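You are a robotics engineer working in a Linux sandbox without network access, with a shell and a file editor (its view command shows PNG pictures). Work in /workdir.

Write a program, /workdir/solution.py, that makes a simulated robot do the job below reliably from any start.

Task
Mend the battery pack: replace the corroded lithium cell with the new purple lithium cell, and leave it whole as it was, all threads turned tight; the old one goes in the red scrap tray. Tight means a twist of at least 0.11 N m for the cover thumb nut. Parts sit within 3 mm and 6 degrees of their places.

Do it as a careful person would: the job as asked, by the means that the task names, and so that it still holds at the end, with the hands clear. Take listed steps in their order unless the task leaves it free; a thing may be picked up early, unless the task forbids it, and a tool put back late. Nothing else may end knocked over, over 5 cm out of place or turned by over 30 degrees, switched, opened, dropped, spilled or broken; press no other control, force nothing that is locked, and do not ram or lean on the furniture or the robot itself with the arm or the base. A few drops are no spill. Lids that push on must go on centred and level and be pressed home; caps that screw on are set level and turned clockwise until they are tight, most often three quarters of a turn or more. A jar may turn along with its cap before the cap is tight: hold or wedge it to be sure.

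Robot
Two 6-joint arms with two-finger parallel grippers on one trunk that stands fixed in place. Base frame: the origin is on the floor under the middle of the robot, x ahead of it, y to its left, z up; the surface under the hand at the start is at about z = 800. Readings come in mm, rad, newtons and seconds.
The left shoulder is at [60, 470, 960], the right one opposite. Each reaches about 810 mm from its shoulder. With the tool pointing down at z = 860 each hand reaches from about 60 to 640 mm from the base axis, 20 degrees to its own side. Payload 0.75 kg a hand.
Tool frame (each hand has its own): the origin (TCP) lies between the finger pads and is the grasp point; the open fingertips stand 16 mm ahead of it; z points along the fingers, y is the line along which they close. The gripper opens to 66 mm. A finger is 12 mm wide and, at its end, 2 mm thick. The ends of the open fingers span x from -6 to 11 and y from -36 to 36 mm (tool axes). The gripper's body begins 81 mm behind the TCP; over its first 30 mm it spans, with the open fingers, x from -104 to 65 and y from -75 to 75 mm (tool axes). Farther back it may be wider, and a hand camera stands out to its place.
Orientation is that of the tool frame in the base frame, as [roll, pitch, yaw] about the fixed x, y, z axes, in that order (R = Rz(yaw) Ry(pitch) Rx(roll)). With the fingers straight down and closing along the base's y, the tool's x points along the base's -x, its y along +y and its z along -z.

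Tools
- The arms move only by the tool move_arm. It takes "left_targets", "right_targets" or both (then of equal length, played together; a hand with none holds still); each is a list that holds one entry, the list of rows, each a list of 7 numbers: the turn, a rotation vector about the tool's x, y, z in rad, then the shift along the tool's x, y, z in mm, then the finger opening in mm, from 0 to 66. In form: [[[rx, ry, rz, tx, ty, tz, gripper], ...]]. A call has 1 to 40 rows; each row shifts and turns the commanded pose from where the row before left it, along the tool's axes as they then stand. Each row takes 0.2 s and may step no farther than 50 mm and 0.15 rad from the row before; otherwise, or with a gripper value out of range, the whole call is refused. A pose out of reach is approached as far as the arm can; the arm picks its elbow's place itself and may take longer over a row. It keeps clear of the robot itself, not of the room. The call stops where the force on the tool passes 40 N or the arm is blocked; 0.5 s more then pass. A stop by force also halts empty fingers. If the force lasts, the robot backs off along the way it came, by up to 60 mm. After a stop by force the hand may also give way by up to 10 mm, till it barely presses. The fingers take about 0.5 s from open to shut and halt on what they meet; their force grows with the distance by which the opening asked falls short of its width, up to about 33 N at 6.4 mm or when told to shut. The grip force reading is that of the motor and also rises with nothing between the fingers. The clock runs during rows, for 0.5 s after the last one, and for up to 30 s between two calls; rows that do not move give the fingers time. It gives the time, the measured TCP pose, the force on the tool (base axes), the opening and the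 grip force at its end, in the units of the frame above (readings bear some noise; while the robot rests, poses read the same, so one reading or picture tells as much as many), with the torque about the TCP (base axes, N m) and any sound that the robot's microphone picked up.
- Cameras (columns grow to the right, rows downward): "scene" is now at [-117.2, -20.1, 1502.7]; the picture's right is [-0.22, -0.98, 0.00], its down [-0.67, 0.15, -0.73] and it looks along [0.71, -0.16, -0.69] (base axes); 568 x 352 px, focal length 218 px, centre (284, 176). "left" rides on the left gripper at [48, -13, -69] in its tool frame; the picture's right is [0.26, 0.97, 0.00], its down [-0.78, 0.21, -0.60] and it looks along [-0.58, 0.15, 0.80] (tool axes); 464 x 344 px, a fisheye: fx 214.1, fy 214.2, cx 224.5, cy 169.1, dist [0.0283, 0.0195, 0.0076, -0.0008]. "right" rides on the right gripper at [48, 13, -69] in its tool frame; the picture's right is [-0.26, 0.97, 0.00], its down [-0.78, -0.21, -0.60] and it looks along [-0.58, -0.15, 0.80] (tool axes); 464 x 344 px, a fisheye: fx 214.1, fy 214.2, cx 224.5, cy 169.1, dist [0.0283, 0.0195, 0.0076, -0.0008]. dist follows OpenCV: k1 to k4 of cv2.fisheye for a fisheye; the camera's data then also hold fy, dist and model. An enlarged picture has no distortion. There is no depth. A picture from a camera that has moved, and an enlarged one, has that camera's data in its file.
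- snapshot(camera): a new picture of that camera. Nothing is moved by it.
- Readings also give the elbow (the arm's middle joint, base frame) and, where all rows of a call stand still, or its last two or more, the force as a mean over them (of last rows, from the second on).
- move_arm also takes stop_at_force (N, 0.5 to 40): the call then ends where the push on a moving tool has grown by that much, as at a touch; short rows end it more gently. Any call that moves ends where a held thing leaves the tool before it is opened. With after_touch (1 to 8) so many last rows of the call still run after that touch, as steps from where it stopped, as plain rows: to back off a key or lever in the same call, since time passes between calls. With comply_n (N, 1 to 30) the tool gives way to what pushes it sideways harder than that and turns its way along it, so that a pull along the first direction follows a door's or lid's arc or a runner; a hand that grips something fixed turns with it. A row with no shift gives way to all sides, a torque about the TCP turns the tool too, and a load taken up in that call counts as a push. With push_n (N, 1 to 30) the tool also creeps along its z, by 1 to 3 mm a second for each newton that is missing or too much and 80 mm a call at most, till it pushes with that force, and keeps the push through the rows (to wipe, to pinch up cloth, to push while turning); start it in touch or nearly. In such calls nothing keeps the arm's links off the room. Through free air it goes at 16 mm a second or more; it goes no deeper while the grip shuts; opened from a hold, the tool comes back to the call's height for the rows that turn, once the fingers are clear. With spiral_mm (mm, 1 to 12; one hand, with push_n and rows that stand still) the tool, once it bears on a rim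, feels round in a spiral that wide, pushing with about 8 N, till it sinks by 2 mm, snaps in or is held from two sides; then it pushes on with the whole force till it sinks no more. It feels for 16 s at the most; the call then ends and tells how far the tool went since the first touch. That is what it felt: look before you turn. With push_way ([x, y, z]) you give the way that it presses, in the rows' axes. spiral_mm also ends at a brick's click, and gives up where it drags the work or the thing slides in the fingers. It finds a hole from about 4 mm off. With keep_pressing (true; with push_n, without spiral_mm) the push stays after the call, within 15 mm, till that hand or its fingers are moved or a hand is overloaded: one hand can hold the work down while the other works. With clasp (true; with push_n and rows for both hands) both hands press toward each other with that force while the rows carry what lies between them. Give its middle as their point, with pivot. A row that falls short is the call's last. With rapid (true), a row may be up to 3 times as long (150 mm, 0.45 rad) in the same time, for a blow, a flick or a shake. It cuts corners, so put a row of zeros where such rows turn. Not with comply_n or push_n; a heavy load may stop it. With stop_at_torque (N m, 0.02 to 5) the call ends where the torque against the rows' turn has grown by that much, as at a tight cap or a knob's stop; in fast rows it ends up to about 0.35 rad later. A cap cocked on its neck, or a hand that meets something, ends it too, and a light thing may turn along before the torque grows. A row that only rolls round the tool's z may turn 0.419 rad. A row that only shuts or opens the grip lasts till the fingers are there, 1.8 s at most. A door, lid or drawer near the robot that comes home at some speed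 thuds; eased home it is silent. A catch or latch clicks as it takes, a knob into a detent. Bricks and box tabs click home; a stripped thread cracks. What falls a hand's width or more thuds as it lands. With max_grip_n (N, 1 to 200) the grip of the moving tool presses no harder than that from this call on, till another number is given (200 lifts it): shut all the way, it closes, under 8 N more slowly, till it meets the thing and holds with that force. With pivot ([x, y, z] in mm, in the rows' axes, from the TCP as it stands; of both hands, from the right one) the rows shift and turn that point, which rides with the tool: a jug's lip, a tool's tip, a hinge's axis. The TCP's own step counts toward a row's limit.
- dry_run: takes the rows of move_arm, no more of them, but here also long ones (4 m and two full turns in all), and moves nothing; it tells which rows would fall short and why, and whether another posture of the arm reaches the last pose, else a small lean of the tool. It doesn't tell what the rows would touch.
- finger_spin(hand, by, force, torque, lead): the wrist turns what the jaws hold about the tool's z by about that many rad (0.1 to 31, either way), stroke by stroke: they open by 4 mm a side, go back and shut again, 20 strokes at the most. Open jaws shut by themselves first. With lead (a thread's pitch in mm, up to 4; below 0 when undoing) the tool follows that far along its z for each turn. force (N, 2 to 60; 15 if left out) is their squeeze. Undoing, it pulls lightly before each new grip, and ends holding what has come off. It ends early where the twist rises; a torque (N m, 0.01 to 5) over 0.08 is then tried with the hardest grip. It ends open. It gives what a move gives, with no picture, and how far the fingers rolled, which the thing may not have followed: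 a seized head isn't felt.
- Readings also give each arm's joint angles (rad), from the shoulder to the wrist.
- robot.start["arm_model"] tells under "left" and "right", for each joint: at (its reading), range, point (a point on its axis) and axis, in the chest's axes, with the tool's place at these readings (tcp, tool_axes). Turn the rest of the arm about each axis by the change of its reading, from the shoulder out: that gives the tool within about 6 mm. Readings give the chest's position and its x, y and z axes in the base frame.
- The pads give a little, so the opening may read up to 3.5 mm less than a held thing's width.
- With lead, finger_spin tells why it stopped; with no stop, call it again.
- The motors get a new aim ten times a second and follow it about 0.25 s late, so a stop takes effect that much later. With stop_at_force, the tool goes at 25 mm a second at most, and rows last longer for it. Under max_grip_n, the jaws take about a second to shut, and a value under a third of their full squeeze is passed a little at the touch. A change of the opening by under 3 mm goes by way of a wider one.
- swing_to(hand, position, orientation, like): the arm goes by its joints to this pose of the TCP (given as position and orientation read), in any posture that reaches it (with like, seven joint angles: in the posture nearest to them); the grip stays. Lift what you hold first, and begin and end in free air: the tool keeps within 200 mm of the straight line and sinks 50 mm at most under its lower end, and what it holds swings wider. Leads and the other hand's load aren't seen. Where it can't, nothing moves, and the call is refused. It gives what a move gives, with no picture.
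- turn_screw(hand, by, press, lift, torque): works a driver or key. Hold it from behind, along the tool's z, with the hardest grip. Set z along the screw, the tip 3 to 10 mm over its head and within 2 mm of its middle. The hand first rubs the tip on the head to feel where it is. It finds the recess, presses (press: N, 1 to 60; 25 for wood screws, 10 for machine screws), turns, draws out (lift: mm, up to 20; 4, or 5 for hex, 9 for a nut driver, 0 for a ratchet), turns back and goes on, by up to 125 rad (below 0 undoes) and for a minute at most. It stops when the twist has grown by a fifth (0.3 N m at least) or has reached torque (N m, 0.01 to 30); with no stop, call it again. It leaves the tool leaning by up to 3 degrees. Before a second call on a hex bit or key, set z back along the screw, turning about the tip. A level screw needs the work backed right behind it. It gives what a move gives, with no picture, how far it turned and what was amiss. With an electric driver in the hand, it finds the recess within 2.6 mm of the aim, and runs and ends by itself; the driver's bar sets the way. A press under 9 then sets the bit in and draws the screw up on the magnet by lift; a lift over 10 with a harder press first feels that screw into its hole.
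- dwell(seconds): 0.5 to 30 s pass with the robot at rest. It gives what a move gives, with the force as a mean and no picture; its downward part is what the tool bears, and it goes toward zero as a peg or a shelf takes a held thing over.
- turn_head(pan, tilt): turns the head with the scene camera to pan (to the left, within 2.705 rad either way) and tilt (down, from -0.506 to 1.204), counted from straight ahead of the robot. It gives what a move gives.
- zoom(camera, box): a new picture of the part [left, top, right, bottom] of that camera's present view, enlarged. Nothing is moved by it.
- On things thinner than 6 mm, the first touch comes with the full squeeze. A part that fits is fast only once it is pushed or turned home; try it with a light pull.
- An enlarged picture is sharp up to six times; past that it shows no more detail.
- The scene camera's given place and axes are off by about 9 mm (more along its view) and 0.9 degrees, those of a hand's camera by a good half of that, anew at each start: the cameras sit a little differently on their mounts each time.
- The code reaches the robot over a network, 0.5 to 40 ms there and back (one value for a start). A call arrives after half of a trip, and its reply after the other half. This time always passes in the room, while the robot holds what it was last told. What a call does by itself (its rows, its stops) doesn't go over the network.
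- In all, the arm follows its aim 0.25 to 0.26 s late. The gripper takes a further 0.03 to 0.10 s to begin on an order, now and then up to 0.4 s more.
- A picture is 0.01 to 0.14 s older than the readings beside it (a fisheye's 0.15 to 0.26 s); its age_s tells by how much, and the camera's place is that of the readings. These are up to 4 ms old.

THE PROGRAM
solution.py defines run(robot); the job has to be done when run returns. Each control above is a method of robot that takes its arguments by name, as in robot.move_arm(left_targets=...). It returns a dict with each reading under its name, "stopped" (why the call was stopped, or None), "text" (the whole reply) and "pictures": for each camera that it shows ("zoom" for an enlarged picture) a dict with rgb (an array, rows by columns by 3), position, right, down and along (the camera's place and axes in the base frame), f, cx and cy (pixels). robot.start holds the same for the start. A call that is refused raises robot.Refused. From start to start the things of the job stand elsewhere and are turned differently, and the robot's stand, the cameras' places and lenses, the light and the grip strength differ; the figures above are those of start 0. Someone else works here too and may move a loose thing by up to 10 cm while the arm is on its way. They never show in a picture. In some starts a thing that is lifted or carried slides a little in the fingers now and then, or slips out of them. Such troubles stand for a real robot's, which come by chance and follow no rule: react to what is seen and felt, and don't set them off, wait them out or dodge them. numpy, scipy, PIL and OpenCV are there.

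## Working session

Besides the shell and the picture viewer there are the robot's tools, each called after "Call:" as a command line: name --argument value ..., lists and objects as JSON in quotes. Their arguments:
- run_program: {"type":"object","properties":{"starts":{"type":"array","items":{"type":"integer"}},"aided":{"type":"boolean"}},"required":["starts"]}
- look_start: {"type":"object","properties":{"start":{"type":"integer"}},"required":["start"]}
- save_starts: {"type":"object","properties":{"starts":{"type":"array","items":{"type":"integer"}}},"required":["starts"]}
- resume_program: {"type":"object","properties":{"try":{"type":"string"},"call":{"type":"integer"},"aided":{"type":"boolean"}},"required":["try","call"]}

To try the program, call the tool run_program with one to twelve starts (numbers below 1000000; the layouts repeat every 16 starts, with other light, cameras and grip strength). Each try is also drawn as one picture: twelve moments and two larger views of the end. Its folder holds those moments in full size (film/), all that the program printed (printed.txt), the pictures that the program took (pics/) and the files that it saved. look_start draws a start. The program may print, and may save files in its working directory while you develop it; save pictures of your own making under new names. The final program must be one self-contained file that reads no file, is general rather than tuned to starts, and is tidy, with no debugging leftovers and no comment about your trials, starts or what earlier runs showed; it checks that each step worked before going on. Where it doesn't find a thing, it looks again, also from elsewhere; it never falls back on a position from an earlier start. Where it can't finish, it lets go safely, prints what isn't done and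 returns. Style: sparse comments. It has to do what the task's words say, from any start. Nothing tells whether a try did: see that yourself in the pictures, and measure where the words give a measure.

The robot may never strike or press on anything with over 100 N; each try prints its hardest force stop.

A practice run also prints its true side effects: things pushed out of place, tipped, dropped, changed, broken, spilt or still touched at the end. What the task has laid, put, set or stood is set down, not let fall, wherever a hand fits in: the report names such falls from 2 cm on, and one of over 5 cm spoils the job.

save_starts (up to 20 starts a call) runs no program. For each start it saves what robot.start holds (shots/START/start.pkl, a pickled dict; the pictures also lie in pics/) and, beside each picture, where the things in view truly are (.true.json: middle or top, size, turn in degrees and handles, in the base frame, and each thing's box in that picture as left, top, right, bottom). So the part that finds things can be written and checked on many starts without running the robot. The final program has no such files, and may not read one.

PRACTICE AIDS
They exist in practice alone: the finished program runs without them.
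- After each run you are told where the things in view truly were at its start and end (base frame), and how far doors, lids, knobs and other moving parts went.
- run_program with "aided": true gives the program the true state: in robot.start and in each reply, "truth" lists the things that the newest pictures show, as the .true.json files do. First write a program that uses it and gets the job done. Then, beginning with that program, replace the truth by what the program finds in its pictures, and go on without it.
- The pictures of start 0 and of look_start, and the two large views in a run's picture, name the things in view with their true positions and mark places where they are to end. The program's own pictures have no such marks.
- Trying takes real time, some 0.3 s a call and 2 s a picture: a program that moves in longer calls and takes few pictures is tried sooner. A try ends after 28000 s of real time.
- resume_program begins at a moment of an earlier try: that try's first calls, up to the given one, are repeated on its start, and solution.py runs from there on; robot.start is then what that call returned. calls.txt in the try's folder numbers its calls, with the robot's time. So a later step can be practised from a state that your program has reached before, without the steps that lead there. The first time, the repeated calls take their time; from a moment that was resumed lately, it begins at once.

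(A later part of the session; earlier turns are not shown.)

```bash
cd /workdir && cat src/e_bench.py src/f_shop.py
```

```text
# ---------------------------------------------------------------- the bench

class Bench:
    """Where the bench is clear, from a picture of the scene camera."""

    STEP = 4.0
    CORNER = np.array([140.0, -480.0])
    GRID = CORNER + STEP * np.moveaxis(np.mgrid[:150, :260], 0, -1)
    CLUTTER = 45.0

    def __init__(self, view, things):
        pixels = view.pixels(np.dstack([self.GRID, np.full(self.GRID.shape[:2], BENCH)]))
        grey = cv2.GaussianBlur(view.rgb.min(2), (0, 0), 1.2)
        slope = np.hypot(*np.gradient(grey)) / (grey + 20)
        plain = (slope < 0.022) & (view.hsv[1] < 0.2) & (grey > 70)
        labels = cv2.connectedComponents(plain.astype(np.uint8), connectivity=4)[1]
        bench = labels == 1 + np.bincount(labels[plain], grey[plain] ** 2)[1:].argmax()
        bench = cv2.dilate(bench.astype(np.uint8), np.ones((3, 3)))
        self.clear = (sample(bench, pixels, 0) > 0) & view.inside(pixels)
        self.behind = {t: sample(view.shadow([t.pose(t.kind.body)], 9), pixels, 0) > 0 for t in things}
        self.unseen = np.any([np.zeros_like(self.clear), *self.behind.values()], axis=0)

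    def read(self, grid, points):
        return map_coordinates(grid, np.moveaxis((points[..., :2] - self.CORNER) / self.STEP, -1, 0),
                               order=0, mode='nearest')

    def footprint(self, thing):
        corners = (thing.pose(thing.kind.body)[:, 1::-1] - self.CORNER[::-1]) / self.STEP
        hull = cv2.convexHull(np.round(corners).astype(np.int32))
        return cv2.fillConvexPoly(np.zeros(self.clear.shape, np.uint8), hull, 1) > 0

    def heights(self, things, margin):
        """How high things stand at each place, or within 'margin' of it."""
        grid = np.where(self.clear | self.unseen, 0, self.CLUTTER).astype(np.float32)
        grid = cv2.morphologyEx(grid, cv2.MORPH_OPEN, np.ones((3, 3)))
        for thing in things:
            top = thing.pose(thing.kind.body)[:, 2].max() - BENCH
            grid = np.maximum(grid, self.footprint(thing) * np.float32(top))
        size = 2 * int(margin / self.STEP) + 1
        return cv2.dilate(grid, cv2.getStructuringElement(cv2.MORPH_ELLIPSE, (size, size))) + BENCH

    def room(self, things, leaving):
        """The distance from each place to the nearest thing or edge, once 'leaving' has left."""
        free = self.clear
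        if leaving in self.behind:
            free = free | self.behind[leaving] & (cv2.dilate(self.footprint(leaving) * np.uint8(1), np.ones((9, 9))) > 0)
        for thing in things:
            free = free & ~self.footprint(thing)
        return cv2.distanceTransform(free.astype(np.uint8), cv2.DIST_L2, 5) * self.STEP


# ---------------------------------------------------------------- finding and moving things

def level(pose):
    """The pose of a thing that has been stood on the bench."""
    return Pose(at(pose.p, BENCH), yawed(pose.yaw))


def spins(pose, count=16):
    return [pose * Pose(R=yawed(2 * np.pi * k / count)) for k in range(count)]


class Workshop:
    """Both arms, the loose things and the means to find and move these."""

    def __init__(self, robot, things):
        self.robot, self.things = robot, things
        self.arms = [Arm(robot, 'left'), Arm(robot, 'right')]
        self.pack = things[0]
        self.bench = self.frame = None

    def loose(self, *but):
        return [t for t in self.things if t.pose and not (t.fitted or t.grip or t in but)]

    def place_of(self, thing):
        return self.pack.pose * thing.seat if thing.fitted else thing.pose

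    # finding

    def park(self, arm):
        rest = Pose([240, arm.side * 400, 1050], fingers_down(0))
        if np.linalg.norm(arm.pose.p - rest.p) < 50:
            return
        if self.bench:
            self.travel(arm, arm.joints(rest), keep_height=True)
        else:
            arm.lift(max(1.0, 1000 - arm.pose.p[2]))
            arm.glide(rest, 40)

    def overview(self):
        if self.frame is None:
            self.robot.turn_head(pan=0.0, tilt=0.9)
            wide = View(self.robot.snapshot(camera='scene')['pictures']['scene'])
            self.frame = wide.box(block(440, 800, BENCH, BENCH + 100) + [420, 30, 0]).tolist()
        return View(self.robot.zoom(camera='scene', box=self.frame)['pictures']['zoom'])

    def survey(self):
        """Looks over the bench with the scene camera, for things that have moved and for clear places."""
        for arm in self.arms:
            self.park(arm)
        view = self.overview()
        for thing in self.things:
            if not thing.fitted and not self.shows(view, thing, 14):
                self.seek(view, thing)
        self.bench = Bench(view, self.loose())
        log('survey', *['%s %s' % (t.name, P(t.pose)) for t in self.loose()])  #dev
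        sketch(view, 'survey', [t.pose(t.kind.hull) for t in self.loose()])  #dev

    def shows(self, view, thing, radius):
        """Where the view shows the thing near its known place, or None."""
        if thing.pose is None:
            return None
        kind = thing.kind
        swing = 0.0 if kind.round and thing.pose.tilt < 0.5 else 0.25
        pose, score = search(view, kind.colour(view), kind.hull, thing.pose, radius, swing, 3.0)
        log('   shows', thing.name, round(score, 2), pose.p - thing.pose.p)  #dev
        return pose if score > 0.3 else None

    def seek(self, view, thing):
        """Searches the whole view for a thing; tells whether it was found."""
        kind, fingers = thing.kind, view.hidden
        view.hidden = fingers | view.shadow([t.pose(t.kind.body) for t in self.loose(thing) if t.kind is not TRAY])
        mask = kind.colour(view) & (view.hidden == 0)
        around, radius = (level(thing.pose), 240) if thing.pose else (Pose([400, 0, BENCH]), 340)
        pose, score = search(view, mask, kind.hull, around, radius, 0.0 if kind.round else np.pi / 2)
        log('   seek', thing.name, round(score, 2), P(pose))  #dev
        if score > 0.35:
            self.relocate(thing, fit([view], kind.parts, pose, [4, 4, 0.01, 1e-4, 1e-4, 0.1])[0])
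        view.hidden = fingers
        return score > 0.35

    def relocate(self, thing, pose):
        thing.pose = pose

    def calibrate(self, arm, thing):
        kind, views = thing.kind, []
        middle = thing.pose(UP * kind.size[2] / 2)
        out = arm.outward(middle)
        aside = np.cross(UP, out)
        arm.asked = 45.0
        for shift, distance, rolls in ((-15 * out, 125, (2.4, 0.8, -0.8, -2.4)), (-60 * out, 105, (-1.0, 1.0)),
                                       (55 * aside - 25 * out, 110, (0.0,)), (-55 * aside - 25 * out, 110, (0.0,))):
            height = max(0.0, BENCH + 50 - middle[2])
            self.travel(arm, arm.joints(arm.facing(middle + shift + UP * height, distance), arm.read[5]), True)
            for roll in rolls:
                arm.roll_to(roll)
                tips = [arm.pose(finger(side, arm.opening, 20)) for side in (1, -1)]
                views.append(arm.look(np.vstack([thing.pose(kind.body * [1.15, 1.4, 1]), *tips])))
        thing.pose = arm.calibrate(views, kind, thing.pose)
        log('calibrated', arm.hand, P(thing.pose), np.degrees(arm.offsets), arm.last_fit[0][6:9], arm.chain.shoulder, 'share %.2f' % ((abs(arm.last_fit[1]) < 1).sum() / sum(t.expected for t in arm.last_fit[2] + arm.last_fit[3])))  #dev

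    def prepare(self, arm):
        """Clears the way for an arm and calibrates it if that is still to do."""
        for other in self.arms:
            if other is not arm:
                self.park(other)
        if not arm.calibrated:
            arm.swing(arm.order(arm.q))
            marks = [t for t in self.loose() if t.kind in (PACK, TRAY, COVER)]
            self.calibrate(arm, min(marks, key=lambda t: max(0.0, arm.stretch(t.pose.p)) + 30 * (t.kind is TRAY)))

    def sight(self, arm, thing):
        """Measures a thing's pose with the hand's camera, from two opposite sides; gives the views."""
        kind = thing.kind
        for attempt in range(3):
            middle = thing.pose(UP * kind.size[2] / 2)
            stance = arm.facing(middle, max(100.0, BENCH + 140 - middle[2]))
            across = 0.0 if kind.round else wrap(stance.yaw - thing.pose.yaw, np.pi) * arm.side
            rolls = sorted(np.clip(wrap(np.array([1, -1]) * np.pi / 2 - across), -2.8, 2.8),
                           key=lambda roll: abs(roll - arm.read[5]))
            arm.asked = 66.0
            self.travel(arm, arm.joints(stance, arm.read[5]), True)
            views = []
            for roll in rolls:
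                arm.roll_to(roll)
                views.append(arm.look(thing.pose(kind.body), 20))
            guesses = [thing.pose] + [self.shows(view, thing, 24) for view in views]
            spread = [5, 5, 2, 0.003, 0.003, 0.1]
            fits = [fit(views, kind.parts, pose, spread) for pose in guesses if pose]
            pose, share = max(fits, key=lambda f: f[1])
            if share < 0.8 and not kind.round:
                fits += [fit(views, kind.parts, pose * Pose([x, 0, 0]), spread) for x in (-24, -12, 12, 24)]
                pose, share = max(fits, key=lambda f: f[1])
            log('sight', arm.hand, thing.name, P(pose), 'share', np.array([f[1] for f in fits]), 'moved', pose.p - thing.pose.p)  #dev
            for v in views: sketch(v, 'sight', [pose(p.corners) for p in kind.parts])  #dev
            if share > 0.55:
                self.relocate(thing, pose)
                return views
            if attempt or not self.seek(arm.look(), thing):
                self.survey()
        raise Failed(f'{thing.name} was not found')

    def regard(self, arm, spread=(3, 1, 3, 0.02, 0.1, 0.02)):
        """Measures how the held thing sits in the fingers; gives the view."""
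        thing = arm.load
        view = arm.look((arm.pose * thing.grip)(thing.kind.body), 22)
        if thing.kind.round:
            view.hidden[:] = 0
        for reaches in ((4, 2.5, 1.5, 1.2), (14, 9, 5, 2.5, 1.2)):
            pose, share = fit([view], thing.kind.held, view.tool * thing.grip, spread, reaches)
            grip = view.tool.inv() * pose
            log('regard', thing.name, 'share %.2f' % share, (thing.grip.inv() * grip).p, np.degrees(rotvec((thing.grip.inv() * grip).R)), 'grip', grip.p)  #dev
            sketch(view, 'regard', [pose(p.corners) for p in thing.kind.held])  #dev
            if share > 0.5:
                thing.grip = grip
                break
        return view

    # planning

    def spots(self, thing, arms, near):
        """Clear places for a thing, with their costs. It is within the upright reach of the first arm there."""
        bench, kind = self.bench, thing.kind
        room = bench.room(self.loose(thing), thing)
        if thing is not self.pack:
            room = np.minimum(room, cv2.distanceTransform(~bench.footprint(self.pack) * np.uint8(1),
                                                          cv2.DIST_L2, 5) * bench.STEP - 30)
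        yaws = [0.0] if kind.round else np.arange(6) * np.pi / 6
        goals = []
        for yaw in [thing.pose.yaw] if thing is self.pack else yaws:
            along = [bench.GRID + heading(yaw)[:2] * (kind.size[0] - kind.size[1]) * k for k in (-0.6, 0, 0.6)]
            space = np.min([bench.read(room, points) for points in along], axis=0) - kind.size[1] / 2
            stretch = np.max([arms[0].stretch(points) for points in along], axis=0) + 45 * (thing is self.pack)
            cost = (np.maximum(55 - space, 0) ** 2 / 20 + np.linalg.norm(bench.GRID - near[:2], axis=-1) / 10
                    + np.maximum(arms[-1].stretch(bench.GRID), 0) / 4)
            cost[(space < 14) | (stretch > 0) | (arms[0].stretch(bench.GRID) < -300)] = np.inf
            for _ in range(3 if kind.round or thing is self.pack else 1):
                best = np.unravel_index(cost.argmin(), cost.shape)
                if cost[best] < np.inf:
                    place = Pose(at(bench.GRID[best], BENCH), yawed(yaw))
                    turns = 16 if kind.round else 1 if thing is self.pack else 2
                    goals += [(pose, cost[best]) for pose in spins(place, turns)]
                    cost[np.linalg.norm(bench.GRID - bench.GRID[best], axis=-1) < 45] = np.inf
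        return goals

    def grip(self, kind, lean, flip):
        """The hand's pose in the frame of the thing that it holds."""
        pad = np.array([0.0 if kind is NUT else 2.5, 0, TIP - 6])
        return Pose(UP * (kind.tips + 6), fingers_down(flip) @ rot([0, lean, 0])) * Pose(-pad)

    def plan(self, arm, thing, goals, lean=True):
        """The cheapest way for this arm to take a thing to one of the goals: cost, its pose, the grip, the goal."""
        kind = thing.kind
        ignored = [thing] + [self.pack] * (not lean)
        maps = [(self.bench.heights(self.loose(*ignored), margin), self.bench.heights(self.loose(), margin), weight)
                for margin, weight in ((4, 10.0), (16, 1.0), (28, 0.2))]
        fingers, body = hand_points(kind.width + 20)

        def effort(tool, source):
            q = arm.reach(tool)
            if q is None or arm.reach(Pose(at(tool.p, max(tool.p[2] + 30, BENCH + 125)), tool.R)) is None:
                return np.inf
            cost = 2 * abs(q[5]) + 20 * max(0.0, abs(q[5]) - 2.5) + 10 * abs(q[3])
            for others, everything, weight in maps:
                for points, grid in ((tool(fingers), others), (tool(body), everything if source else others)):
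                    cost += weight * max(0.0, (self.bench.read(grid, points) - points[:, 2]).max())
            return cost

        place = self.place_of(thing)
        sources = spins(place, 2 if thing.fitted and kind is not NUT else 16) if kind.round else [place]
        best = np.inf, None, None, None
        for angle in (0, -0.3, 0.3, -0.55, 0.55, -0.8, 0.8, -1.05, 1.05) if lean and not thing.fitted else [0]:
            for flip in [0] if kind.round else [0, np.pi]:
                grip, base = self.grip(kind, angle, flip), 40 * abs(angle)
                if base >= best[0]:
                    continue
                taking, source = min(((effort(pose * grip, True), pose) for pose in sources), key=lambda e: e[0])
                if base + taking >= best[0]:
                    continue
                giving, goal = min(((effort(pose * grip, False) + cost, pose) for pose, cost in goals),
                                   key=lambda e: e[0], default=(np.inf, None))
                if base + taking + giving < best[0]:
                    best = base + taking + giving, source, grip, goal
        return best

    # moving

    def travel(self, arm, q, keep_height=False):
        """Goes over all that is in the way to above the pose of these joint angles, with a load as low as may be."""
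        points = np.vstack(hand_points(max(arm.opening, arm.asked)))
        if arm.load:
            points = np.vstack([points, arm.load.grip(arm.load.kind.points)])
        grid = self.bench.heights(self.loose(), 14)
        if not arm.load:
            grid = np.maximum(grid, BENCH + 90)
        line = arm.line(q, 16 if arm.load else 30)
        needed = [pose.p[2] + (self.bench.read(grid, pose(points)) - pose(points)[:, 2]).max() + 14 for pose, _ in line]
        if keep_height:
            needed = np.maximum(needed, [pose.p[2] for pose, _ in line])
        heights = maximum_filter1d(needed, 3)
        for k in range(1, len(line)):
            heights[k] = max(heights[k], heights[k - 1] - 20)
        for k in range(len(line) - 1, 0, -1):
            heights[k - 1] = max(heights[k - 1], heights[k] - 20)
        if heights[0] > arm.pose.p[2] + 2:
            arm.lift(heights[0] - arm.pose.p[2], 16)
        arm.go([(Pose(at(pose.p, z), pose.R), roll) for (pose, roll), z in zip(line[1:], heights[1:])])
        if arm.stopped:
            raise Failed('the arm met something on its way')

    def grasp(self, arm, thing, source, grip):
        tool = source * grip
        lowest = tool(hand_points(0)[0])[:, 2].min()
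        q = arm.joints(tool.moved(UP * max(0.0, BENCH + 1.5 - lowest)))
        arm.asked = min(66.0, thing.kind.width + 20)
        self.travel(arm, q)
        arm.glide(arm.joints(arm.chain.forward(q)[0].moved(UP * 10), q[5] - arm.offsets[5]), 12)
        miss = arm.settle(q, 0.5 if thing.kind is NUT else 0.8, 4)
        log('grasp', thing.name, 'miss', miss, 'q', q, 'lean %.2f' % (np.pi - tool.tilt))  #dev
        if np.linalg.norm(miss) > 3.5:
            raise Failed(f'the fingers did not get round {thing.name}')
        self.hold(arm, thing, source)

    def hold(self, arm, thing, pose):
        arm.press(0)
        if abs(arm.jaws(0) - thing.kind.width) > 3.5:
            raise Failed(f'the fingers did not close on {thing.name}')
        grip = arm.pose.inv() * pose
        squared = Pose(R=rot(np.cross(grip.R[:, 1], [0, np.sign(grip.R[1, 1]), 0])))
        thing.grip = Pose(grip.p * [1, 0, 1], squared.R @ grip.R)
        arm.load = thing

    def release(self, arm):
        thing = arm.load
        thing.pose = arm.pose * thing.grip
        arm.load = thing.grip = None
        arm.press(0)
        arm.jaws(min(66.0, thing.kind.width + 18))

    def put(self, arm, goal):
        """Stands the held thing at the goal."""
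        thing = arm.load
        self.travel(arm, arm.joints(goal * thing.grip.inv()))
        self.regard(arm)
        tool = goal * thing.grip.inv()
        arm.glide(tool.moved(UP * 8), 10)
        arm.glide(tool.moved(-UP * 6), 3)
        height = (arm.pose * thing.grip).p[2] - goal.p[2]
        log('put', thing.name, P(goal), 'height %.1f' % height)  #dev
        if height > 6:
            raise Failed(f'{thing.name} met something where it was to stand')
        self.release(arm)
        thing.pose = Pose(at(thing.pose.p, goal.p[2]), yawed(thing.pose.yaw))
        arm.lift(25, 8)

    def move(self, thing, goals):
        """Takes a loose thing to one of the places that goals(arm) gives, with the arm that does it best."""
        costs = [self.plan(arm, thing, goals(arm))[0] + 15 * (not arm.calibrated) for arm in self.arms]
        log('move', thing.name, np.array(costs))  #dev
        if min(costs) > 400:
            raise Failed(f'neither hand can move {thing.name}')
        arm = self.arms[int(np.argmin(costs))]
        self.prepare(arm)
        self.sight(arm, thing)
        cost, source, grip, goal = self.plan(arm, thing, goals(arm))
        if cost > 400:
            raise Failed(f'{thing.name} is not where the hand can take it')
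        self.grasp(arm, thing, source, grip)
        arm.lift(12, 4)
        self.put(arm, goal)
        return arm
```

```bash
cd /workdir && cat src/g_job.py devlib.py ed.py off.py
```

```text
# ---------------------------------------------------------------- the job

NUDGES = [np.zeros(3)] * 2 + [heading(a) for a in np.array([0, 3, 1, 4, 2, 5]) * np.pi / 3]
THREAD = 5.0
LEAD = 0.75 / (2 * np.pi)
TIGHT = 0.13


class Job(Workshop):
    def __init__(self, robot):
        self.tray, self.new = Thing('the scrap tray', TRAY), Thing('the new cell', CELL)
        self.old = Thing('the corroded cell', OLD_CELL, Pose(UP * CELL_FOOT))
        self.cover = Thing('the cover', COVER, Pose(UP * COVER_FOOT))
        self.board = Thing('the contact board', BOARD, Pose(UP * BOARD_FOOT))
        self.nuts = [Thing(f'thumb nut {k + 1}', NUT, Pose([x, 0, COVER_TOP])) for k, x in enumerate((STUD, -STUD))]
        super().__init__(robot, [Thing('the pack', PACK), self.tray, self.new, self.cover, self.board, self.old,
                                 *self.nuts])
        self.arm = self.home = None
        self.undone = {nut: 0.0 for nut in self.nuts}
        self.running = []

    def steps(self):
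        return [('finding the things', self.set_up),
                *[(f'taking off {nut.name}', partial(self.unscrew, nut)) for nut in self.nuts],
                ('taking off the cover', partial(self.take_off, self.cover)),
                ('taking off the contact board', partial(self.take_off, self.board)),
                ('putting the corroded cell in the scrap tray', self.scrap),
                ('putting in the new cell', partial(self.put_on, self.new, COVER_FOOT - CELL_FOOT)),
                ('putting back the contact board', partial(self.put_on, self.board, STUD_TOP - BOARD_FOOT)),
                ('putting back the cover', partial(self.put_on, self.cover, STUD_TOP + 3 - COVER_TOP)),
                *[(f'tightening {nut.name}', partial(self.screw, nut)) for nut in self.nuts],
                ('trying thumb nut 1 again', partial(self.screw, self.nuts[0])),
                ('putting the pack back in its place', self.tidy)]

    def relocate(self, thing, pose):
        if thing is self.pack and self.home:
            studs = [[STUD, 0, 0], [-STUD, 0, 0]]
            if np.linalg.norm(pose(studs) - thing.pose(studs), axis=1).min() > 25:
                turn = UP * wrap(pose.yaw - thing.pose.yaw)
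                self.home = self.home.moved(at(pose.p - thing.pose.p, 0), turn)
                log('PACK MOVED BY SOMEONE')  #dev
        thing.pose = pose

    def mark(self, thing, fitted):
        thing.fitted = fitted
        self.pack.kind = PACK if self.cover.fitted else BOARDED if self.board.fitted else BARE

    def set_up(self):
        self.survey()
        for thing in (self.pack, self.tray, self.new):
            if thing.pose is None:
                raise Failed(f'{thing.name} was not found')
        self.home = self.home or self.pack.pose
        room = self.bench.room(self.loose(), None)
        self.arm = max(self.arms, key=lambda arm: ((room > 40) & (arm.stretch(self.bench.GRID) < 0)).sum())
        if self.arm.stretch(self.pack.pose([nut.seat.p for nut in self.nuts])).max() > -15:
            self.move(self.pack, lambda arm: self.spots(self.pack, [self.arm, arm], self.pack.pose.p))
            self.arm.calibrated = False
        self.prepare(self.arm)

    def aside(self, thing):
        """Where a part that comes off the pack is to wait."""
        cost, source, grip, goal = self.plan(self.arm, thing, self.spots(thing, [self.arm], self.pack.pose.p), False)
        if goal is None:
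            raise Failed(f'there is no room for {thing.name}')
        return source, grip, goal

    # the nuts

    def watch_pack(self, nut):
        """Measures the pack again from close over a nut; gives the view, or None if the pack is not seen there."""
        pack = self.pack
        view = self.arm.look(pack.pose(drum(nut.seat.p[0], 30, COVER_TOP, 100)))
        if self.arm.load:
            view.hidden |= view.shadow([view.tool(self.arm.load.grip(NUT.body * [1.3, 1.3, 1]))], 3)
        pose, share = fit([view], PACK.held, pack.pose, [4, 4, 0.05, 5e-4, 5e-4, 0.08])
        log('   watch share %.2f' % share, pose.p - pack.pose.p, '%.1f' % np.degrees(pose.yaw - pack.pose.yaw))  #dev
        sketch(view, 'watch', [pose(SHELL)])  #dev
        if share < 0.55:
            return None
        pack.pose = pose
        return view

    def round_nut(self, nut, height, roll):
        """Brings the open fingers round a nut that stands this high on its stud, and closes them."""
        arm = self.arm

        def goal():
            return arm.joints(arm.upright(self.place_of(nut)(UP * (max(height + NUT.tips, 5.5) + TIP))), roll)

        arm.asked = 28.0
        if gap(arm.pose.p, self.place_of(nut).p) > 6 or arm.pose.p[2] > BENCH + 125:
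            self.travel(arm, np.r_[goal()[:5], arm.q[5]])
        else:
            arm.jaws(28)
        arm.roll_to(roll)
        if not self.watch_pack(nut):
            raise Failed('the pack is not where it was')
        miss = arm.chain.forward(goal())[0].p - arm.pose.p
        if np.hypot(*miss[:2]) > 0.8 or abs(miss[2]) > 1.5:
            miss = arm.settle(goal())
            log('   centre', miss)  #dev
        arm.press(0)
        if abs(arm.jaws(0) - NUT.width) > 3 or abs(miss[2]) > 3.5:
            raise Failed(f'the fingers did not close on {nut.name}')

    def unscrew(self, nut):
        arm = self.arm
        if not nut.fitted:
            return
        self.survey()
        self.sight(arm, self.pack)
        goal = self.aside(nut)[2]
        for _ in range(12):
            self.round_nut(nut, min(THREAD, self.undone[nut] * LEAD), -arm.ROLL * arm.side)
            arm.press(8)
            arm.roll_to(arm.ROLL * arm.side)
            log('   undo', arm.pose.p, arm.opening, arm.torque[2], arm.force)  #dev
            arm.press(0)
            self.undone[nut] += 2 * arm.ROLL
            if self.undone[nut] * LEAD > THREAD + 0.4 and self.lift_nut(nut):
                return self.put(arm, goal)
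        raise Failed(f'{nut.name} does not come off')

    def lift_nut(self, nut):
        """Lifts the nut, and tells whether it came away from the pack."""
        arm = self.arm
        nut.grip, arm.load = Pose(UP * (TIP + NUT.tips), fingers_down(0)), nut
        self.mark(nut, False)
        arm.lift(14, 3)
        if self.watch_pack(nut):
            return True
        arm.lift(-14, 3)
        nut.grip = arm.load = None
        self.mark(nut, True)
        return False

    def screw(self, nut):
        arm = self.arm
        if not nut.fitted:
            self.fetch(nut)
            self.sleeve(nut)
        else:
            self.sight(arm, self.pack)
        press = 13
        for stroke in range(14):
            if arm.opening > NUT.width + 3:
                self.round_nut(nut, np.clip(self.undone[nut] * LEAD, 0, THREAD), arm.ROLL * arm.side)
            twists = self.turn_home(nut, press)
            arm.press(0)
            arm.jaws(28)
            if len(twists) >= 3 and np.mean(twists[-3:]) > TIGHT:
                self.undone[nut] = 0.0
                self.watch_pack(nut)
                return
            if len(twists) > 8:
                press = min(press + 3, 19)
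        raise Failed(f'{nut.name} does not turn tight')

    def turn_home(self, nut, press):
        """One clockwise stroke, bearing down on the nut so that the pack stays.

        Gives the torques, beyond that of the free thread, with which the nut has last resisted."""
        arm, twists = self.arm, []
        seating = self.undone[nut] < 12
        arm.press(press if seating else 7)
        floor = self.place_of(nut).p[2] + TIP + 2
        out = []  #dev
        while len(twists) < 10 and arm.pose.p[2] > floor:
            before = arm.read[5]
            left = before * arm.side + arm.ROLL
            if left < 0.1:
                break
            arm.roll(min(left, 0.1 if twists or self.undone[nut] == 0 else 0.35 if self.undone[nut] < 8 else 1.2))
            self.undone[nut] -= abs(arm.read[5] - before)
            if not seating:
                self.running.append(arm.torque[2])
            free = np.median(self.running or [0.06])
            twist = (arm.twist() if twists or arm.torque[2] > free + 0.04 else free) - free
            twists = twists + [twist] if twist > (0.02 if twists else 0.05) else []
            out.append('%.1f:%.2f' % (self.undone[nut], twist or arm.torque[2] - free))  #dev
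            if len(twists) >= 3 and np.mean(twists[-3:]) > TIGHT:
                break
        log('   do z %.1f op %.1f F %.0f free %.3f' % (arm.pose.p[2] - floor + 2, arm.opening, arm.force[2], np.median(self.running or [0.06])), *out[-14:])  #dev
        return twists

    def sleeve(self, nut):
        """Sets the held nut over the tip of its stud."""
        arm, outward = self.arm, np.sign(nut.seat.p[0])
        facing = Pose(R=yawed(np.pi * (outward > 0)))
        tip = at(nut.seat.p, STUD_TOP)
        pose = self.pack.pose * Pose(tip) * facing * nut.grip.inv()
        needed = wrap(pose.yaw - arm.chain.forward(arm.joints(pose, 0.0))[0].yaw) * arm.side
        facing = self.pack.pose.R @ facing.R @ yawed((np.clip(needed, -2.7, 2.7) - needed) * arm.side)

        def tool(point):
            return Pose(point, facing) * nut.grip.inv()

        self.travel(arm, arm.joints(tool(self.pack.pose(tip - [16 * outward, 0, 0]))))
        for nudge in NUDGES + NUDGES[2:]:
            arm.settle(tool(self.pack.pose(tip + [-16 * outward, 0, 3])), 2.0, 2)
            view = self.watch_pack(nut)
            if not view:
                raise Failed('the pack is not where it was')
            view.hidden[:] = 0
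            held, share = fit([view], NUT.held, view.tool * nut.grip, [0.3, 0.5, 3, 0.003, 0.003, 0.003], (5, 2, 1))
            log('in hand %.2f' % share, (view.tool.inv() * held).p, nut.grip.p)  #dev
            if share > 0.5:
                nut.grip = view.tool.inv() * held
            expected = self.pack.pose * Pose(tip)
            stud, share = fit([view], [STUD_PART], expected, [1, 1, 0.1, 1e-4, 1e-4, 1e-4], (2, 1.2, 0.8))
            log('stud %.2f' % share, (expected.inv() * stud).p, 'nudge', nudge, view.tool.R.T @ nudge)  #dev
            sketch(view, 'sleeve', [held(p.corners) for p in NUT.held] + [stud(STUD_PART.corners)])  #dev
            if self.peck(tool((stud if share > 0.4 else expected).p + nudge), 0.3, 8):
                nut.grip = arm.load = None
                self.undone[nut] = THREAD / LEAD
                return self.mark(nut, True)
        raise Failed(f'{nut.name} does not go on its stud')

    # cover, board and cells

    def peck(self, entry, tolerance, stroke):
        """Lowers the load from just above the pose where it has to enter; tells whether it went in."""
        arm = self.arm
        above = entry.moved(UP * 2)
        miss = arm.settle(above, tolerance, 5)
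        if miss[2] > -2:
            arm.sink(arm.joints(entry.moved(-UP * stroke)))
        depth = entry.p[2] - arm.pose.p[2]
        log('   peck miss', miss, 'depth %.1f' % depth, 'drift', (arm.pose.p - entry.p)[:2])  #dev
        if depth < 3.5:
            arm.swing(arm.order(arm.joints(entry.moved(UP * 8))))
        return depth >= 3.5

    def lift_out(self, thing, source, grip):
        arm = self.arm
        self.grasp(arm, thing, source, grip)
        self.mark(thing, False)
        clear = COVER_FOOT if thing is self.old else STUD_TOP
        arm.lift(clear + 8 - thing.seat.p[2], 5)

    def take_off(self, thing):
        if thing.fitted:
            self.survey()
            self.sight(self.arm, self.pack)
            source, grip, goal = self.aside(thing)
            self.lift_out(thing, source, grip)
            self.put(self.arm, goal)

    def find_corroded(self, views):
        """The place in the pack of the one cell whose top is not purple."""
        shares = []
        for x in (PITCH, 0.0, -PITCH):
            ring = self.pack.pose(drum(x, 7.2, CELL_FOOT + 64))
            seen = [(sample(purple(v), v.pixels(ring), 0), sample(v.hidden, v.pixels(ring), 0) == 0) for v in views]
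            shares.append((sum((a & b).sum() for a, b in seen) / max(1, sum(b.sum() for _, b in seen)), x))
        log('purple', shares)  #dev
        (least, x), (second, _), _ = sorted(shares)
        if least > 0.35 or second < 0.5:
            raise Failed('the corroded cell cannot be told from the others')
        return Pose([x, 0, CELL_FOOT])

    def in_tray(self, arm=None):
        return [(pose, 0.0) for pose in spins(Pose(at(self.tray.pose.p, BENCH + 4)))]

    def scrap(self):
        old = self.old
        self.survey()
        if old.fitted:
            old.seat = self.new.seat = self.find_corroded(self.sight(self.arm, self.pack))
            cost, source, grip, goal = self.plan(self.arm, old, self.in_tray(), False)
            if cost > 100:
                nearest = min(self.arms, key=lambda arm: arm.stretch(self.tray.pose.p))
                spots = self.spots(old, [self.arm, nearest], self.tray.pose.p)
                cost, source, grip, goal = self.plan(self.arm, old, spots, False)
            if goal is None:
                raise Failed(f'there is no room for {old.name}')
            self.lift_out(old, source, grip)
            self.put(self.arm, goal)
            self.survey()
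        arm = self.arm if gap(old.pose.p, self.tray.pose.p) < 30 else self.move(old, self.in_tray)
        self.sight(arm, self.tray)
        self.sight(arm, old)
        if (np.abs(self.tray.pose.inv()(old.pose.p))[:2] > [38, 31]).any():
            raise Failed(f'{old.name} is not in the tray')

    def fetch(self, thing):
        """Takes a part from the bench into the working hand, having measured the pack."""
        arm = self.arm
        self.survey()
        if arm.stretch(thing.pose.p) > 0:
            self.move(thing, lambda carrier: self.spots(thing, [arm, carrier], thing.pose.p))
            self.survey()
        self.sight(arm, self.pack)
        self.sight(arm, thing)
        seats = spins(self.pack.pose * thing.seat, 16 if thing.kind is NUT else 2 if thing.kind.round else 1)
        cost, source, grip, goal = self.plan(arm, thing, [(seat, 0.0) for seat in seats], False)
        if goal is None:
            raise Failed(f'{thing.name} is not where the hand can take it')
        self.grasp(arm, thing, source, grip)
        if thing.kind is NUT:
            self.regard(arm, [2, 0.7, 0.1, 0.003, 0.003, 0.003])
        arm.lift(12, 4)
        return self.pack.pose.inv() * goal

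    def check_pack(self):
        """Measures the pack again from beside it, past the load."""
        arm, pack = self.arm, self.pack
        view = arm.look(pack.pose(pack.kind.body), 25)
        view.hidden |= view.shadow([view.tool(arm.load.grip(arm.load.kind.body))], 3)
        pose, share = fit([view], pack.kind.parts, pack.pose, [3, 3, 0.05, 5e-4, 5e-4, 0.05])
        log('check pack %.2f' % share, pose.p - pack.pose.p, '%.1f' % np.degrees(pose.yaw - pack.pose.yaw))  #dev
        sketch(view, 'check', [pose(p.corners) for p in pack.kind.parts])  #dev
        if share < 0.4:
            raise Failed('the pack is not where it was')
        pack.pose = pose

    def put_on(self, thing, travel):
        """Fits a part that has to be lined up this far above its seat."""
        arm, pack = self.arm, self.pack
        seat = self.fetch(thing)

        def tool(shift):
            return pack.pose * seat.moved(shift) * thing.grip.inv()

        aside = (seat * thing.grip.inv()).R[:, 1] * arm.side * (thing.kind.size[1] / 2 + 28)
        for nudge in NUDGES:
            high = aside + UP * (STUD_TOP + 14 - seat.p[2])
            self.travel(arm, arm.joints(tool(high if arm.reach(tool(high)) is not None else high - 2 * aside)), True)
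            self.regard(arm)
            self.check_pack()
            self.travel(arm, arm.joints(tool([0, 0, 0])))
            arm.glide(tool(UP * (travel + 10)), 5)
            if self.peck(tool(nudge * 1.3 + UP * travel), 0.4, 7):
                break
        else:
            raise Failed(f'{thing.name} does not go into its place')
        sunk = (arm.pose * thing.grip).p[2] - (pack.pose * seat).p[2]
        arm.lift(-sunk - 9, 3)
        proud = (arm.pose * thing.grip).p[2] - (pack.pose * seat).p[2]
        log('seated', thing.name, 'proud %.1f' % proud)  #dev
        if proud > 3:
            raise Failed(f'{thing.name} does not go home')
        self.release(arm)
        self.mark(thing, True)
        arm.lift(30, 8)

    def tidy(self):
        self.survey()
        self.sight(self.arm, self.pack)
        if gap(self.pack.pose.p, self.home.p) > 25 or abs(wrap(self.pack.pose.yaw - self.home.yaw)) > 0.3:
            self.move(self.pack, lambda arm: [(level(self.home), 0.0)])
        self.survey()

    # trouble

    def let_go(self):
        """Stands down what a hand still holds, and lifts the hands clear."""
        for arm in self.arms:
            thing = arm.load
            if thing and arm.opening > thing.kind.width - 5:
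                spots = self.spots(thing, [arm], arm.pose.p)
                goal = min(spots, key=lambda s: s[1] + 10 * abs(wrap(s[0].yaw - (arm.pose * thing.grip).yaw)))[0]
                self.put(arm, goal)
            elif thing:
                thing.pose = level(arm.pose * thing.grip)
                arm.load = thing.grip = None
            if arm.pose.p[2] < BENCH + 130:
                arm.press(0)
                arm.jaws(min(66.0, max(arm.opening + 12, 30.0)))
                arm.lift(BENCH + 130 - arm.pose.p[2], 10)

    def do(self, first=0):
        steps = self.steps()
        for k, (name, action) in list(enumerate(steps))[first:]:
            checkpoint(self, k)  #dev
            for attempt in range(5):
                try:
                    log('==', name, attempt)  #dev
                    action()
                    break
                except (Failed, self.robot.Refused) as trouble:
                    print(f'{name}: {trouble}')
                    log('TROUBLE', name, trouble)  #dev
                    self.let_go()
            else:
                print('not done:', ', '.join(name for name, _ in steps[k:]))
                return
        print('done')


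def run(robot):
    Job(robot).do()

# ---- dev
import pickle, time, os, traceback
np.set_printoptions(precision=2, suppress=True, linewidth=200)
LOG=open('log.txt','w'); SPY=[None]; N=[0]
def log(*a): print('%6.1f #%d'%(SPY[0].t,SPY[0].n),*a,file=LOG); LOG.flush()
def sketch(view,name,bodies,traces=()):
    im=np.clip(view.rgb,0,255).astype(np.uint8).copy()
    for corners in bodies:
        for p in outline(view,view.eye,corners)[1]: cv2.circle(im,tuple(np.round(np.clip(p,-999,999)).astype(int)),0,(0,255,255),-1)
    N[0]+=1; cv2.imwrite('k%04d_%03d_%s.jpg'%(SPY[0].n,N[0],name),im[:,:,::-1])
class Spy:
    def __init__(s,r): s._r=r; s.truth=r.start.get('truth'); s.last=r.start; s.t=r.start.get('t',0); s.n=0; s.start=r.start; s.Refused=r.Refused; SPY[0]=s
    def __getattr__(s,n):
        f=getattr(s._r,n)
        def g(**k):
            s.n+=1
            try: r=f(**k)
            except s.Refused as e: log('      REFUSED',n,e); raise
            s.truth=r.get('truth') or s.truth; s.last=r; s.t=r.get('t',s.t)
            if 'pictures' not in r or not r['pictures']:
                ex=[l for l in r['text'].split('\n') if not l.startswith(('left_','right_','t:','chest','head','stops so far')) and l.strip() and 'joints allow' not in l]
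                if ex or r['stopped']: log('      NOTE',n,r['stopped'],str(ex)[:300])
            return r
        return g
    def things(s,*names): return [(t['name'][-9:],t.get('centre'),t.get('yaw'),t.get('tilt')) for t in s.truth or [] if any(n in t['name'] for n in names)]
def P(p): return '%s yaw %.1f'%(p.p.round(1),np.degrees(p.yaw))+(' tilt %.1f'%np.degrees(p.tilt) if p.tilt>.01 else '')
KINDS=dict(PACK=PACK,BOARDED=BOARDED,BARE=BARE,COVER=COVER,BOARD=BOARD,NUT=NUT,CELL=CELL,OLD_CELL=OLD_CELL,TRAY=TRAY)
CLASSES={c.__name__:c for c in (Pose,Chain,View,Thing,Arm,Bench,Job)}
def _new(name): return CLASSES[name].__new__(CLASSES[name])
class Pk(pickle.Pickler):
    def persistent_id(s,o):
        if isinstance(o,Spy): return 'robot'
        if isinstance(o,Kind): return [k for k in KINDS if KINDS[k] is o][0]
        if isinstance(o,type) and o.__name__ in CLASSES and CLASSES[o.__name__] is o: return 'class '+o.__name__
class Up(pickle.Unpickler):
    def persistent_load(s,p): return SPY[0] if p=='robot' else CLASSES[p[6:]] if p.startswith('class ') else KINDS[p]
def checkpoint(job,k):
    log('CHECKPOINT',k,'call',SPY[0].n,'cpu %.0f'%time.process_time(),SPY[0].things('case','lithium','contact','cover'))
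    for a in job.arms:
        a.last_fit=None; a.wide.rgb=a.wide.rgb[...,:1].astype(np.uint8); a.wide.smooth=a.wide.hsv=None
    with open('state%d.pkl'%k,'wb') as f: Pk(f,2).dump((job,SPY[0].n))
RESUME=None
def run(robot):
    robot=Spy(robot)
    try:
        if RESUME:
            job,robot.n=Up(open('/workdir/runs/%s/state%d.pkl'%RESUME,'rb')).load(); main(job,RESUME[1])
        else: main(Job(robot),0)
    except Exception: log(traceback.format_exc()); raise
    log('END',robot.things('case','lithium','contact','cover'))
def main(job,k): job.do(k)
def sub(f,a,b):
    f='/workdir/src/'+f if '/' not in f else f
    s=open(f).read(); assert s.count(a)==1,(f,a,s.count(a)); open(f,'w').write(s.replace(a,b))
def between(f,a,b,new):
    f='/workdir/src/'+f
    s=open(f).read(); assert s.count(a)==1,(a,s.count(a)); i=s.index(a); j=s.index(b,i); open(f,'w').write(s[:i]+new+s[j:])
# offline helpers: load a run's checkpoint and its pictures
import os,sys,glob,json,pickle,time
_cwd=os.getcwd(); os.chdir('/tmp')
exec(''.join(open(f).read() for f in sorted(glob.glob('/workdir/src/[a-g]_*.py')))+open('/workdir/devlib.py').read())
os.chdir(_cwd)
class _S: t=0; n=0
SPY[0]=_S()
def state(run,k): return Up(open('/workdir/runs/%s/state%d.pkl'%(run,k),'rb')).load()[0]
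def pic(run,sk):
    ref=cv2.imread(glob.glob('/workdir/runs/%s/%s*.jpg'%(run,sk))[0],0).astype(float); best=(-1,None)
    for f in glob.glob('/workdir/runs/%s/pics/*.png'%run):
        im=cv2.imread(f,0)
        if im.shape==ref.shape: best=max(best,(np.corrcoef(im.ravel()[::7],ref.ravel()[::7])[0,1],f))
    d=json.load(open(best[1][:-4]+'.json')); d['rgb']=cv2.imread(best[1])[:,:,::-1].copy(); return d
def inhand(arm,d,opening):
    v=View(d,arm.white); v.tool=Pose(); v.eye=arm.mount; v.opening=opening
    v.hidden=v.shadow([finger(s,opening,70) for s in (1,-1)],4); return v
def draw(view,bodies,traces=()):
    im=np.clip(view.rgb,0,255).astype(np.uint8).copy()
    im[view.hidden>0]=im[view.hidden>0]//2+np.array([0,0,60],np.uint8)
    for corners in bodies:
        for p in outline(view,view.eye,corners)[1]: cv2.circle(im,tuple(np.round(p).astype(int)),0,(0,255,255),-1)
    for t in traces:
        for p in t.found: cv2.circle(im,tuple(np.round(p).astype(int)),1,(255,255,0),-1)
    return im[:,:,::-1]
```

```bash
cd /workdir && ls runs && nproc && free -g && ls runs/028_start28 | grep -v "^k" ; grep -v "NOTE\|shows\|survey\|centre\|CHECK" runs/028_start28/log.txt | cut -c1-230 | tail -75
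```

```text
002_start0
003_start0
004_start0
005_start0
006_start0
006_start12
006_start14
006_start4
007_start0
007_start10
007_start12
007_start9
008_start0
008_start1
008_start2
009_start1
009_start2
010_start1
011_start1
012_start1
013_start1
014_start10
014_start12
015_start12
016_start12
017_start10
017_start12
018_start16
018_start17
018_start18
018_start19
018_start20
018_start21
018_start22
018_start23
019_start24
019_start26
019_start30
019_start31
020_start28
021_start28
022_start28
023_start28
024_start28
025_start28
026_start28
027_start28
028_start28
2
               total        used        free      shared  buff/cache   available
Mem:               3           0           3           0           0           3
Swap:              0           0           0
calls.txt
film
film.png
log.txt
pics
printed.txt
solution.py
state10.pkl
state11.pkl
state12.pkl
state9.pkl
 652.3 #534 == tightening thumb nut 1 0
 664.7 #544 sight left the pack [296.  169.6 808.8] yaw 94.6 tilt 2.4 share [0.7  0.49 0.41 0.49 0.55 0.65 0.52] moved [-0.69 -4.2   9.87]
 672.7 #551 sight left thumb nut 1 [312.3 315.6 798.9] yaw -22.0 share [1. 1. 1.] moved [ 0.52 -1.12 -1.14]
 681.3 #557 grasp thumb nut 1 miss [ 0.   -0.14 -0.05] q [0.54 0.18 2.24 0.   0.71 0.55] lean 0.00
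 683.8 #561 regard thumb nut 1 share 0.58 [ 0.13  0.33 -0.01] [-0.02  0.01  0.  ] grip [-1.5   0.33 18.51]
 691.3 #568    watch share 0.73 [ 1.4  -0.04 -0.04] 0.3
 691.3 #568 in hand 0.93 [-1.38  0.33 18.22] [-1.5   0.33 18.51]
 691.3 #568 stud 0.95 [ 1.07  0.25 -0.  ] nudge [0. 0. 0.] [0. 0. 0.]
 700.2 #579    peck miss [-0.1  -0.13  0.09] depth 7.3 drift [ 0.27 -0.47]
 704.1 #582    do z 3.8 op 16.8 F 8 free 0.080 40.7:0.00 39.8:0.02
 711.5 #588    watch share 0.61 [-3.17  2.96  0.12] -2.3
 723.4 #598    do z 2.7 op 16.5 F 2 free 0.060 38.6:0.00 37.4:-0.11 36.2:0.00 35.0:-0.07 34.0:-0.11
 730.4 #604    watch share 0.67 [ 1.01 -4.41 -0.05] -0.2
 734.2 #608 TROUBLE tightening thumb nut 1 the fingers did not close on thumb nut 1
 736.8 #611 == tightening thumb nut 1 1
 745.1 #619 sight left the pack [297.6 174.7 798.8] yaw 96.4 share [0.77 0.77 0.77 0.59 0.87 0.87 0.56] moved [  2.35   6.58 -10.06]
 751.0 #623    watch share 1.00 [-0.37 -0.09  0.06] -0.2
 762.8 #633    do z 4.3 op 15.8 F 5 free 0.030 32.9:-0.05 31.7:0.00 30.5:0.03 29.3:0.00 28.3:-0.01
 769.9 #639    watch share 0.99 [-1.76  2.37  0.05] 0.8
 781.7 #649    do z 3.7 op 16.5 F 6 free 0.030 27.1:0.01 25.9:-0.01 24.7:0.00 23.5:-0.04 22.6:-0.01
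 788.7 #655    watch share 1.00 [-0.37  0.65  0.04] 0.6
 805.1 #671    do z 4.5 op 16.8 F 6 free 0.030 21.5:0.05 20.2:-0.02 19.0:-0.02 17.8:0.00 16.9:0.02
 812.0 #677    watch share 0.99 [0.01 0.79 0.05] 0.3
 825.4 #689    do z 4.4 op 15.8 F 6 free 0.030 15.7:-0.02 14.5:0.03 13.3:-0.02 12.2:-0.02 11.2:0.00
 832.3 #695    watch share 0.99 [1.68 1.82 0.05] 3.4
 867.9 #736    do z 2.4 op 15.5 F 15 free 0.030 10.0:0.05 9.9:-0.01 8.7:0.00 7.5:0.05 7.4:0.02 7.3:0.04 7.2:0.05 7.1:0.04 7.0:0.05 6.9:0.02 6.6:0.03 6.2:-0.01 5.9:0.05 5.5:0.02
 874.8 #742    watch share 1.00 [-0.07  0.53  0.05] 0.2
 919.4 #796    do z 3.0 op 15.8 F 16 free 0.030 3.5:0.00 3.1:-0.01 2.8:0.02 2.4:0.03 2.1:0.06 2.0:0.04 1.9:0.07 1.8:0.03 1.7:0.06 1.6:0.06 1.5:0.04 1.4:0.06 1.3:0.05 1.2:0.03
 926.0 #802    watch share 1.00 [-0.15  0.84  0.03] 0.9
 977.3 #864    do z 2.6 op 16.5 F 20 free 0.030 -1.6:0.04 -1.9:0.04 -2.3:0.04 -2.6:0.07 -2.7:0.04 -2.8:0.07 -2.9:-0.00 -3.3:0.00 -3.6:0.06 -3.7:0.08 -3.8:0.09 -3.9:0.10 -4.0:0.17 -4.1:0.15
 979.7 #868    watch share 1.00 [-0.51  0.19  0.  ] -0.2
 979.7 #868 == tightening thumb nut 2 0
 994.8 #878 sight left the pack [296.7 182.1 798.7] yaw 102.3 share [0.87 0.87 0.87] moved [ 0.59  0.3  -0.48]
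1002.2 #885 sight left thumb nut 2 [262.6  21.7 798.4] yaw -73.9 share [1. 1. 1.] moved [-1.27  1.6  -1.55]
1008.4 #889 grasp thumb nut 2 miss [-0.1   0.26 -0.91] q [1.13 0.69 1.36 0.   1.1  0.62] lean 0.00
1010.8 #893 regard thumb nut 2 share 0.52 [ 0.88  0.47 -0.  ] [-0.01  0.01 -0.  ] grip [-1.17  0.47 18.98]
1019.5 #900    watch share 0.95 [ 0.15 -0.11  0.02] -0.1
1019.5 #900 in hand 0.95 [-1.35  0.45 18.97] [-1.17  0.47 18.98]
1019.5 #900 stud 0.95 [ 0.96 -0.74  0.01] nudge [0. 0. 0.] [0. 0. 0.]
1026.8 #909    peck miss [-0.17 -0.   -0.45] depth 5.8 drift [0.23 0.62]
1036.6 #917    do z 5.3 op 15.8 F 8 free 0.030 40.7:-0.02 39.5:0.01 38.3:0.04 37.1:0.00 36.3:-0.04
1044.2 #924    watch share 1.00 [-0.07  0.16  0.  ] 0.0
1060.8 #940    do z 4.9 op 15.8 F 7 free 0.030 35.1:0.02 33.9:0.00 32.7:0.00 31.5:-0.05 30.6:-0.03
1067.7 #946    watch share 1.00 [-0.2   0.04  0.02] 0.2
1079.5 #956    do z 3.7 op 16.5 F 8 free 0.030 29.4:-0.04 28.2:-0.02 27.0:0.01 25.8:0.01 24.9:-0.03
1086.5 #962    watch share 1.00 [-0.48  0.2  -0.  ] -0.2
1104.7 #980    do z 3.9 op 16.8 F 7 free 0.030 23.7:0.01 22.5:0.01 21.3:0.02 20.1:0.01 19.2:0.04
1111.6 #986    watch share 1.00 [-0.96  0.11 -0.  ] -0.5
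1126.4 #1000    do z 4.1 op 15.8 F 5 free 0.030 18.0:0.05 16.8:0.01 15.6:0.04 14.4:0.01 13.5:-0.01
1133.3 #1006    watch share 1.00 [-0.59 -0.05 -0.01] -0.2
1146.6 #1018    do z 3.9 op 15.8 F 11 free 0.030 12.3:0.04 11.1:0.04 9.9:0.04 8.7:0.03 7.8:0.00
1153.7 #1024    watch share 0.98 [-0.43  0.12  0.01] -0.1
1179.7 #1055    do z 2.0 op 15.8 F 16 free 0.030 7.5:-0.02 7.1:0.06 7.0:-0.01 6.7:0.01 6.3:0.01 6.0:0.07 5.9:0.01 5.5:0.01 5.2:0.07 5.1:0.05 5.0:-0.03 4.6:0.04
1185.7 #1061    watch share 1.00 [-0.56  0.2   0.  ] -0.0
1212.6 #1094    do z 3.5 op 15.8 F 17 free 0.030 4.3:0.06 4.2:0.01 3.9:0.03 3.5:0.07 3.4:0.07 3.3:0.10 3.2:0.16 3.2:0.16
1215.0 #1098    watch share 0.99 [-0.81  0.28  0.01] -0.6
1215.0 #1098 == trying thumb nut 1 again 0
1222.2 #1106 sight left the pack [292.6 182.9 798.9] yaw 100.8 tilt 0.6 share [0.87 0.87 0.87] moved [-0.11 -0.17  0.22]
1228.0 #1110    watch share 0.99 [-0.13  0.02 -0.01] 0.1
1239.5 #1124    do z 1.9 op 15.8 F 17 free 0.030 -0.1:0.06 -0.2:0.02 -0.5:0.18
1244.3 #1130    watch share 0.98 [-0.48  0.37  0.01] -0.4
1253.3 #1141    do z 1.5 op 15.8 F 13 free 0.030 -0.9:0.05 -1.2:0.15
1257.8 #1147    watch share 1.00 [-7.05 -0.06 -0.04] -7.6
1274.2 #1167    do z 1.2 op 16.0 F 10 free 0.030 -1.5:0.16 -1.6:0.13 -1.7:0.09 -1.8:0.06 -1.9:0.01
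1278.7 #1173    watch share 1.00 [-4.14  0.32 -0.04] -4.4
1290.2 #1187    do z 4.0 op 15.8 F 15 free 0.030 -2.2:0.20 -2.3:0.19 -2.4:0.17
1292.6 #1191    watch share 0.99 [-15.58   1.79  -0.09] -17.3
1292.6 #1191 == putting the pack back in its place 0
1305.6 #1201 sight left the pack [265.9 184.  798.6] yaw 71.6 tilt 0.7 share [0.87 0.87 0.87] moved [ 0.68 -1.31 -0.15]
1305.6 #1201 move the pack [ 3.49 40.45]
1311.8 #1208 sight left the pack [265.6 183.9 798.7] yaw 71.6 tilt 0.6 share [0.87 0.87 0.87] moved [-0.29 -0.09  0.03]
1318.4 #1212 grasp the pack miss [-0.2  -0.19 -0.26] q [ 0.94  0.19  1.98 -0.01  0.96 -0.95] lean 0.01
1324.6 #1219 regard the pack share 1.00 [0.64 0.58 0.68] [ 0.6  -0.16 -0.27] grip [ 2.62 -0.58 73.09]
1327.1 #1221 put the pack [298.7 159.8 800. ] yaw 85.9 height -1.0
1335.0 #1227 END [('tery case', [322.0, 162.0, 849.0], -93.0, 0), ('hium cell', [322.0, 161.0, 838.0], -25.0, 0), ('ery cover', [321.0, 161.0, 865.0], -93.0, 0), ('thumb nut', [325.0, 209.0, 894.0], -97.0, 0), ('thumb nut', [320.0
```

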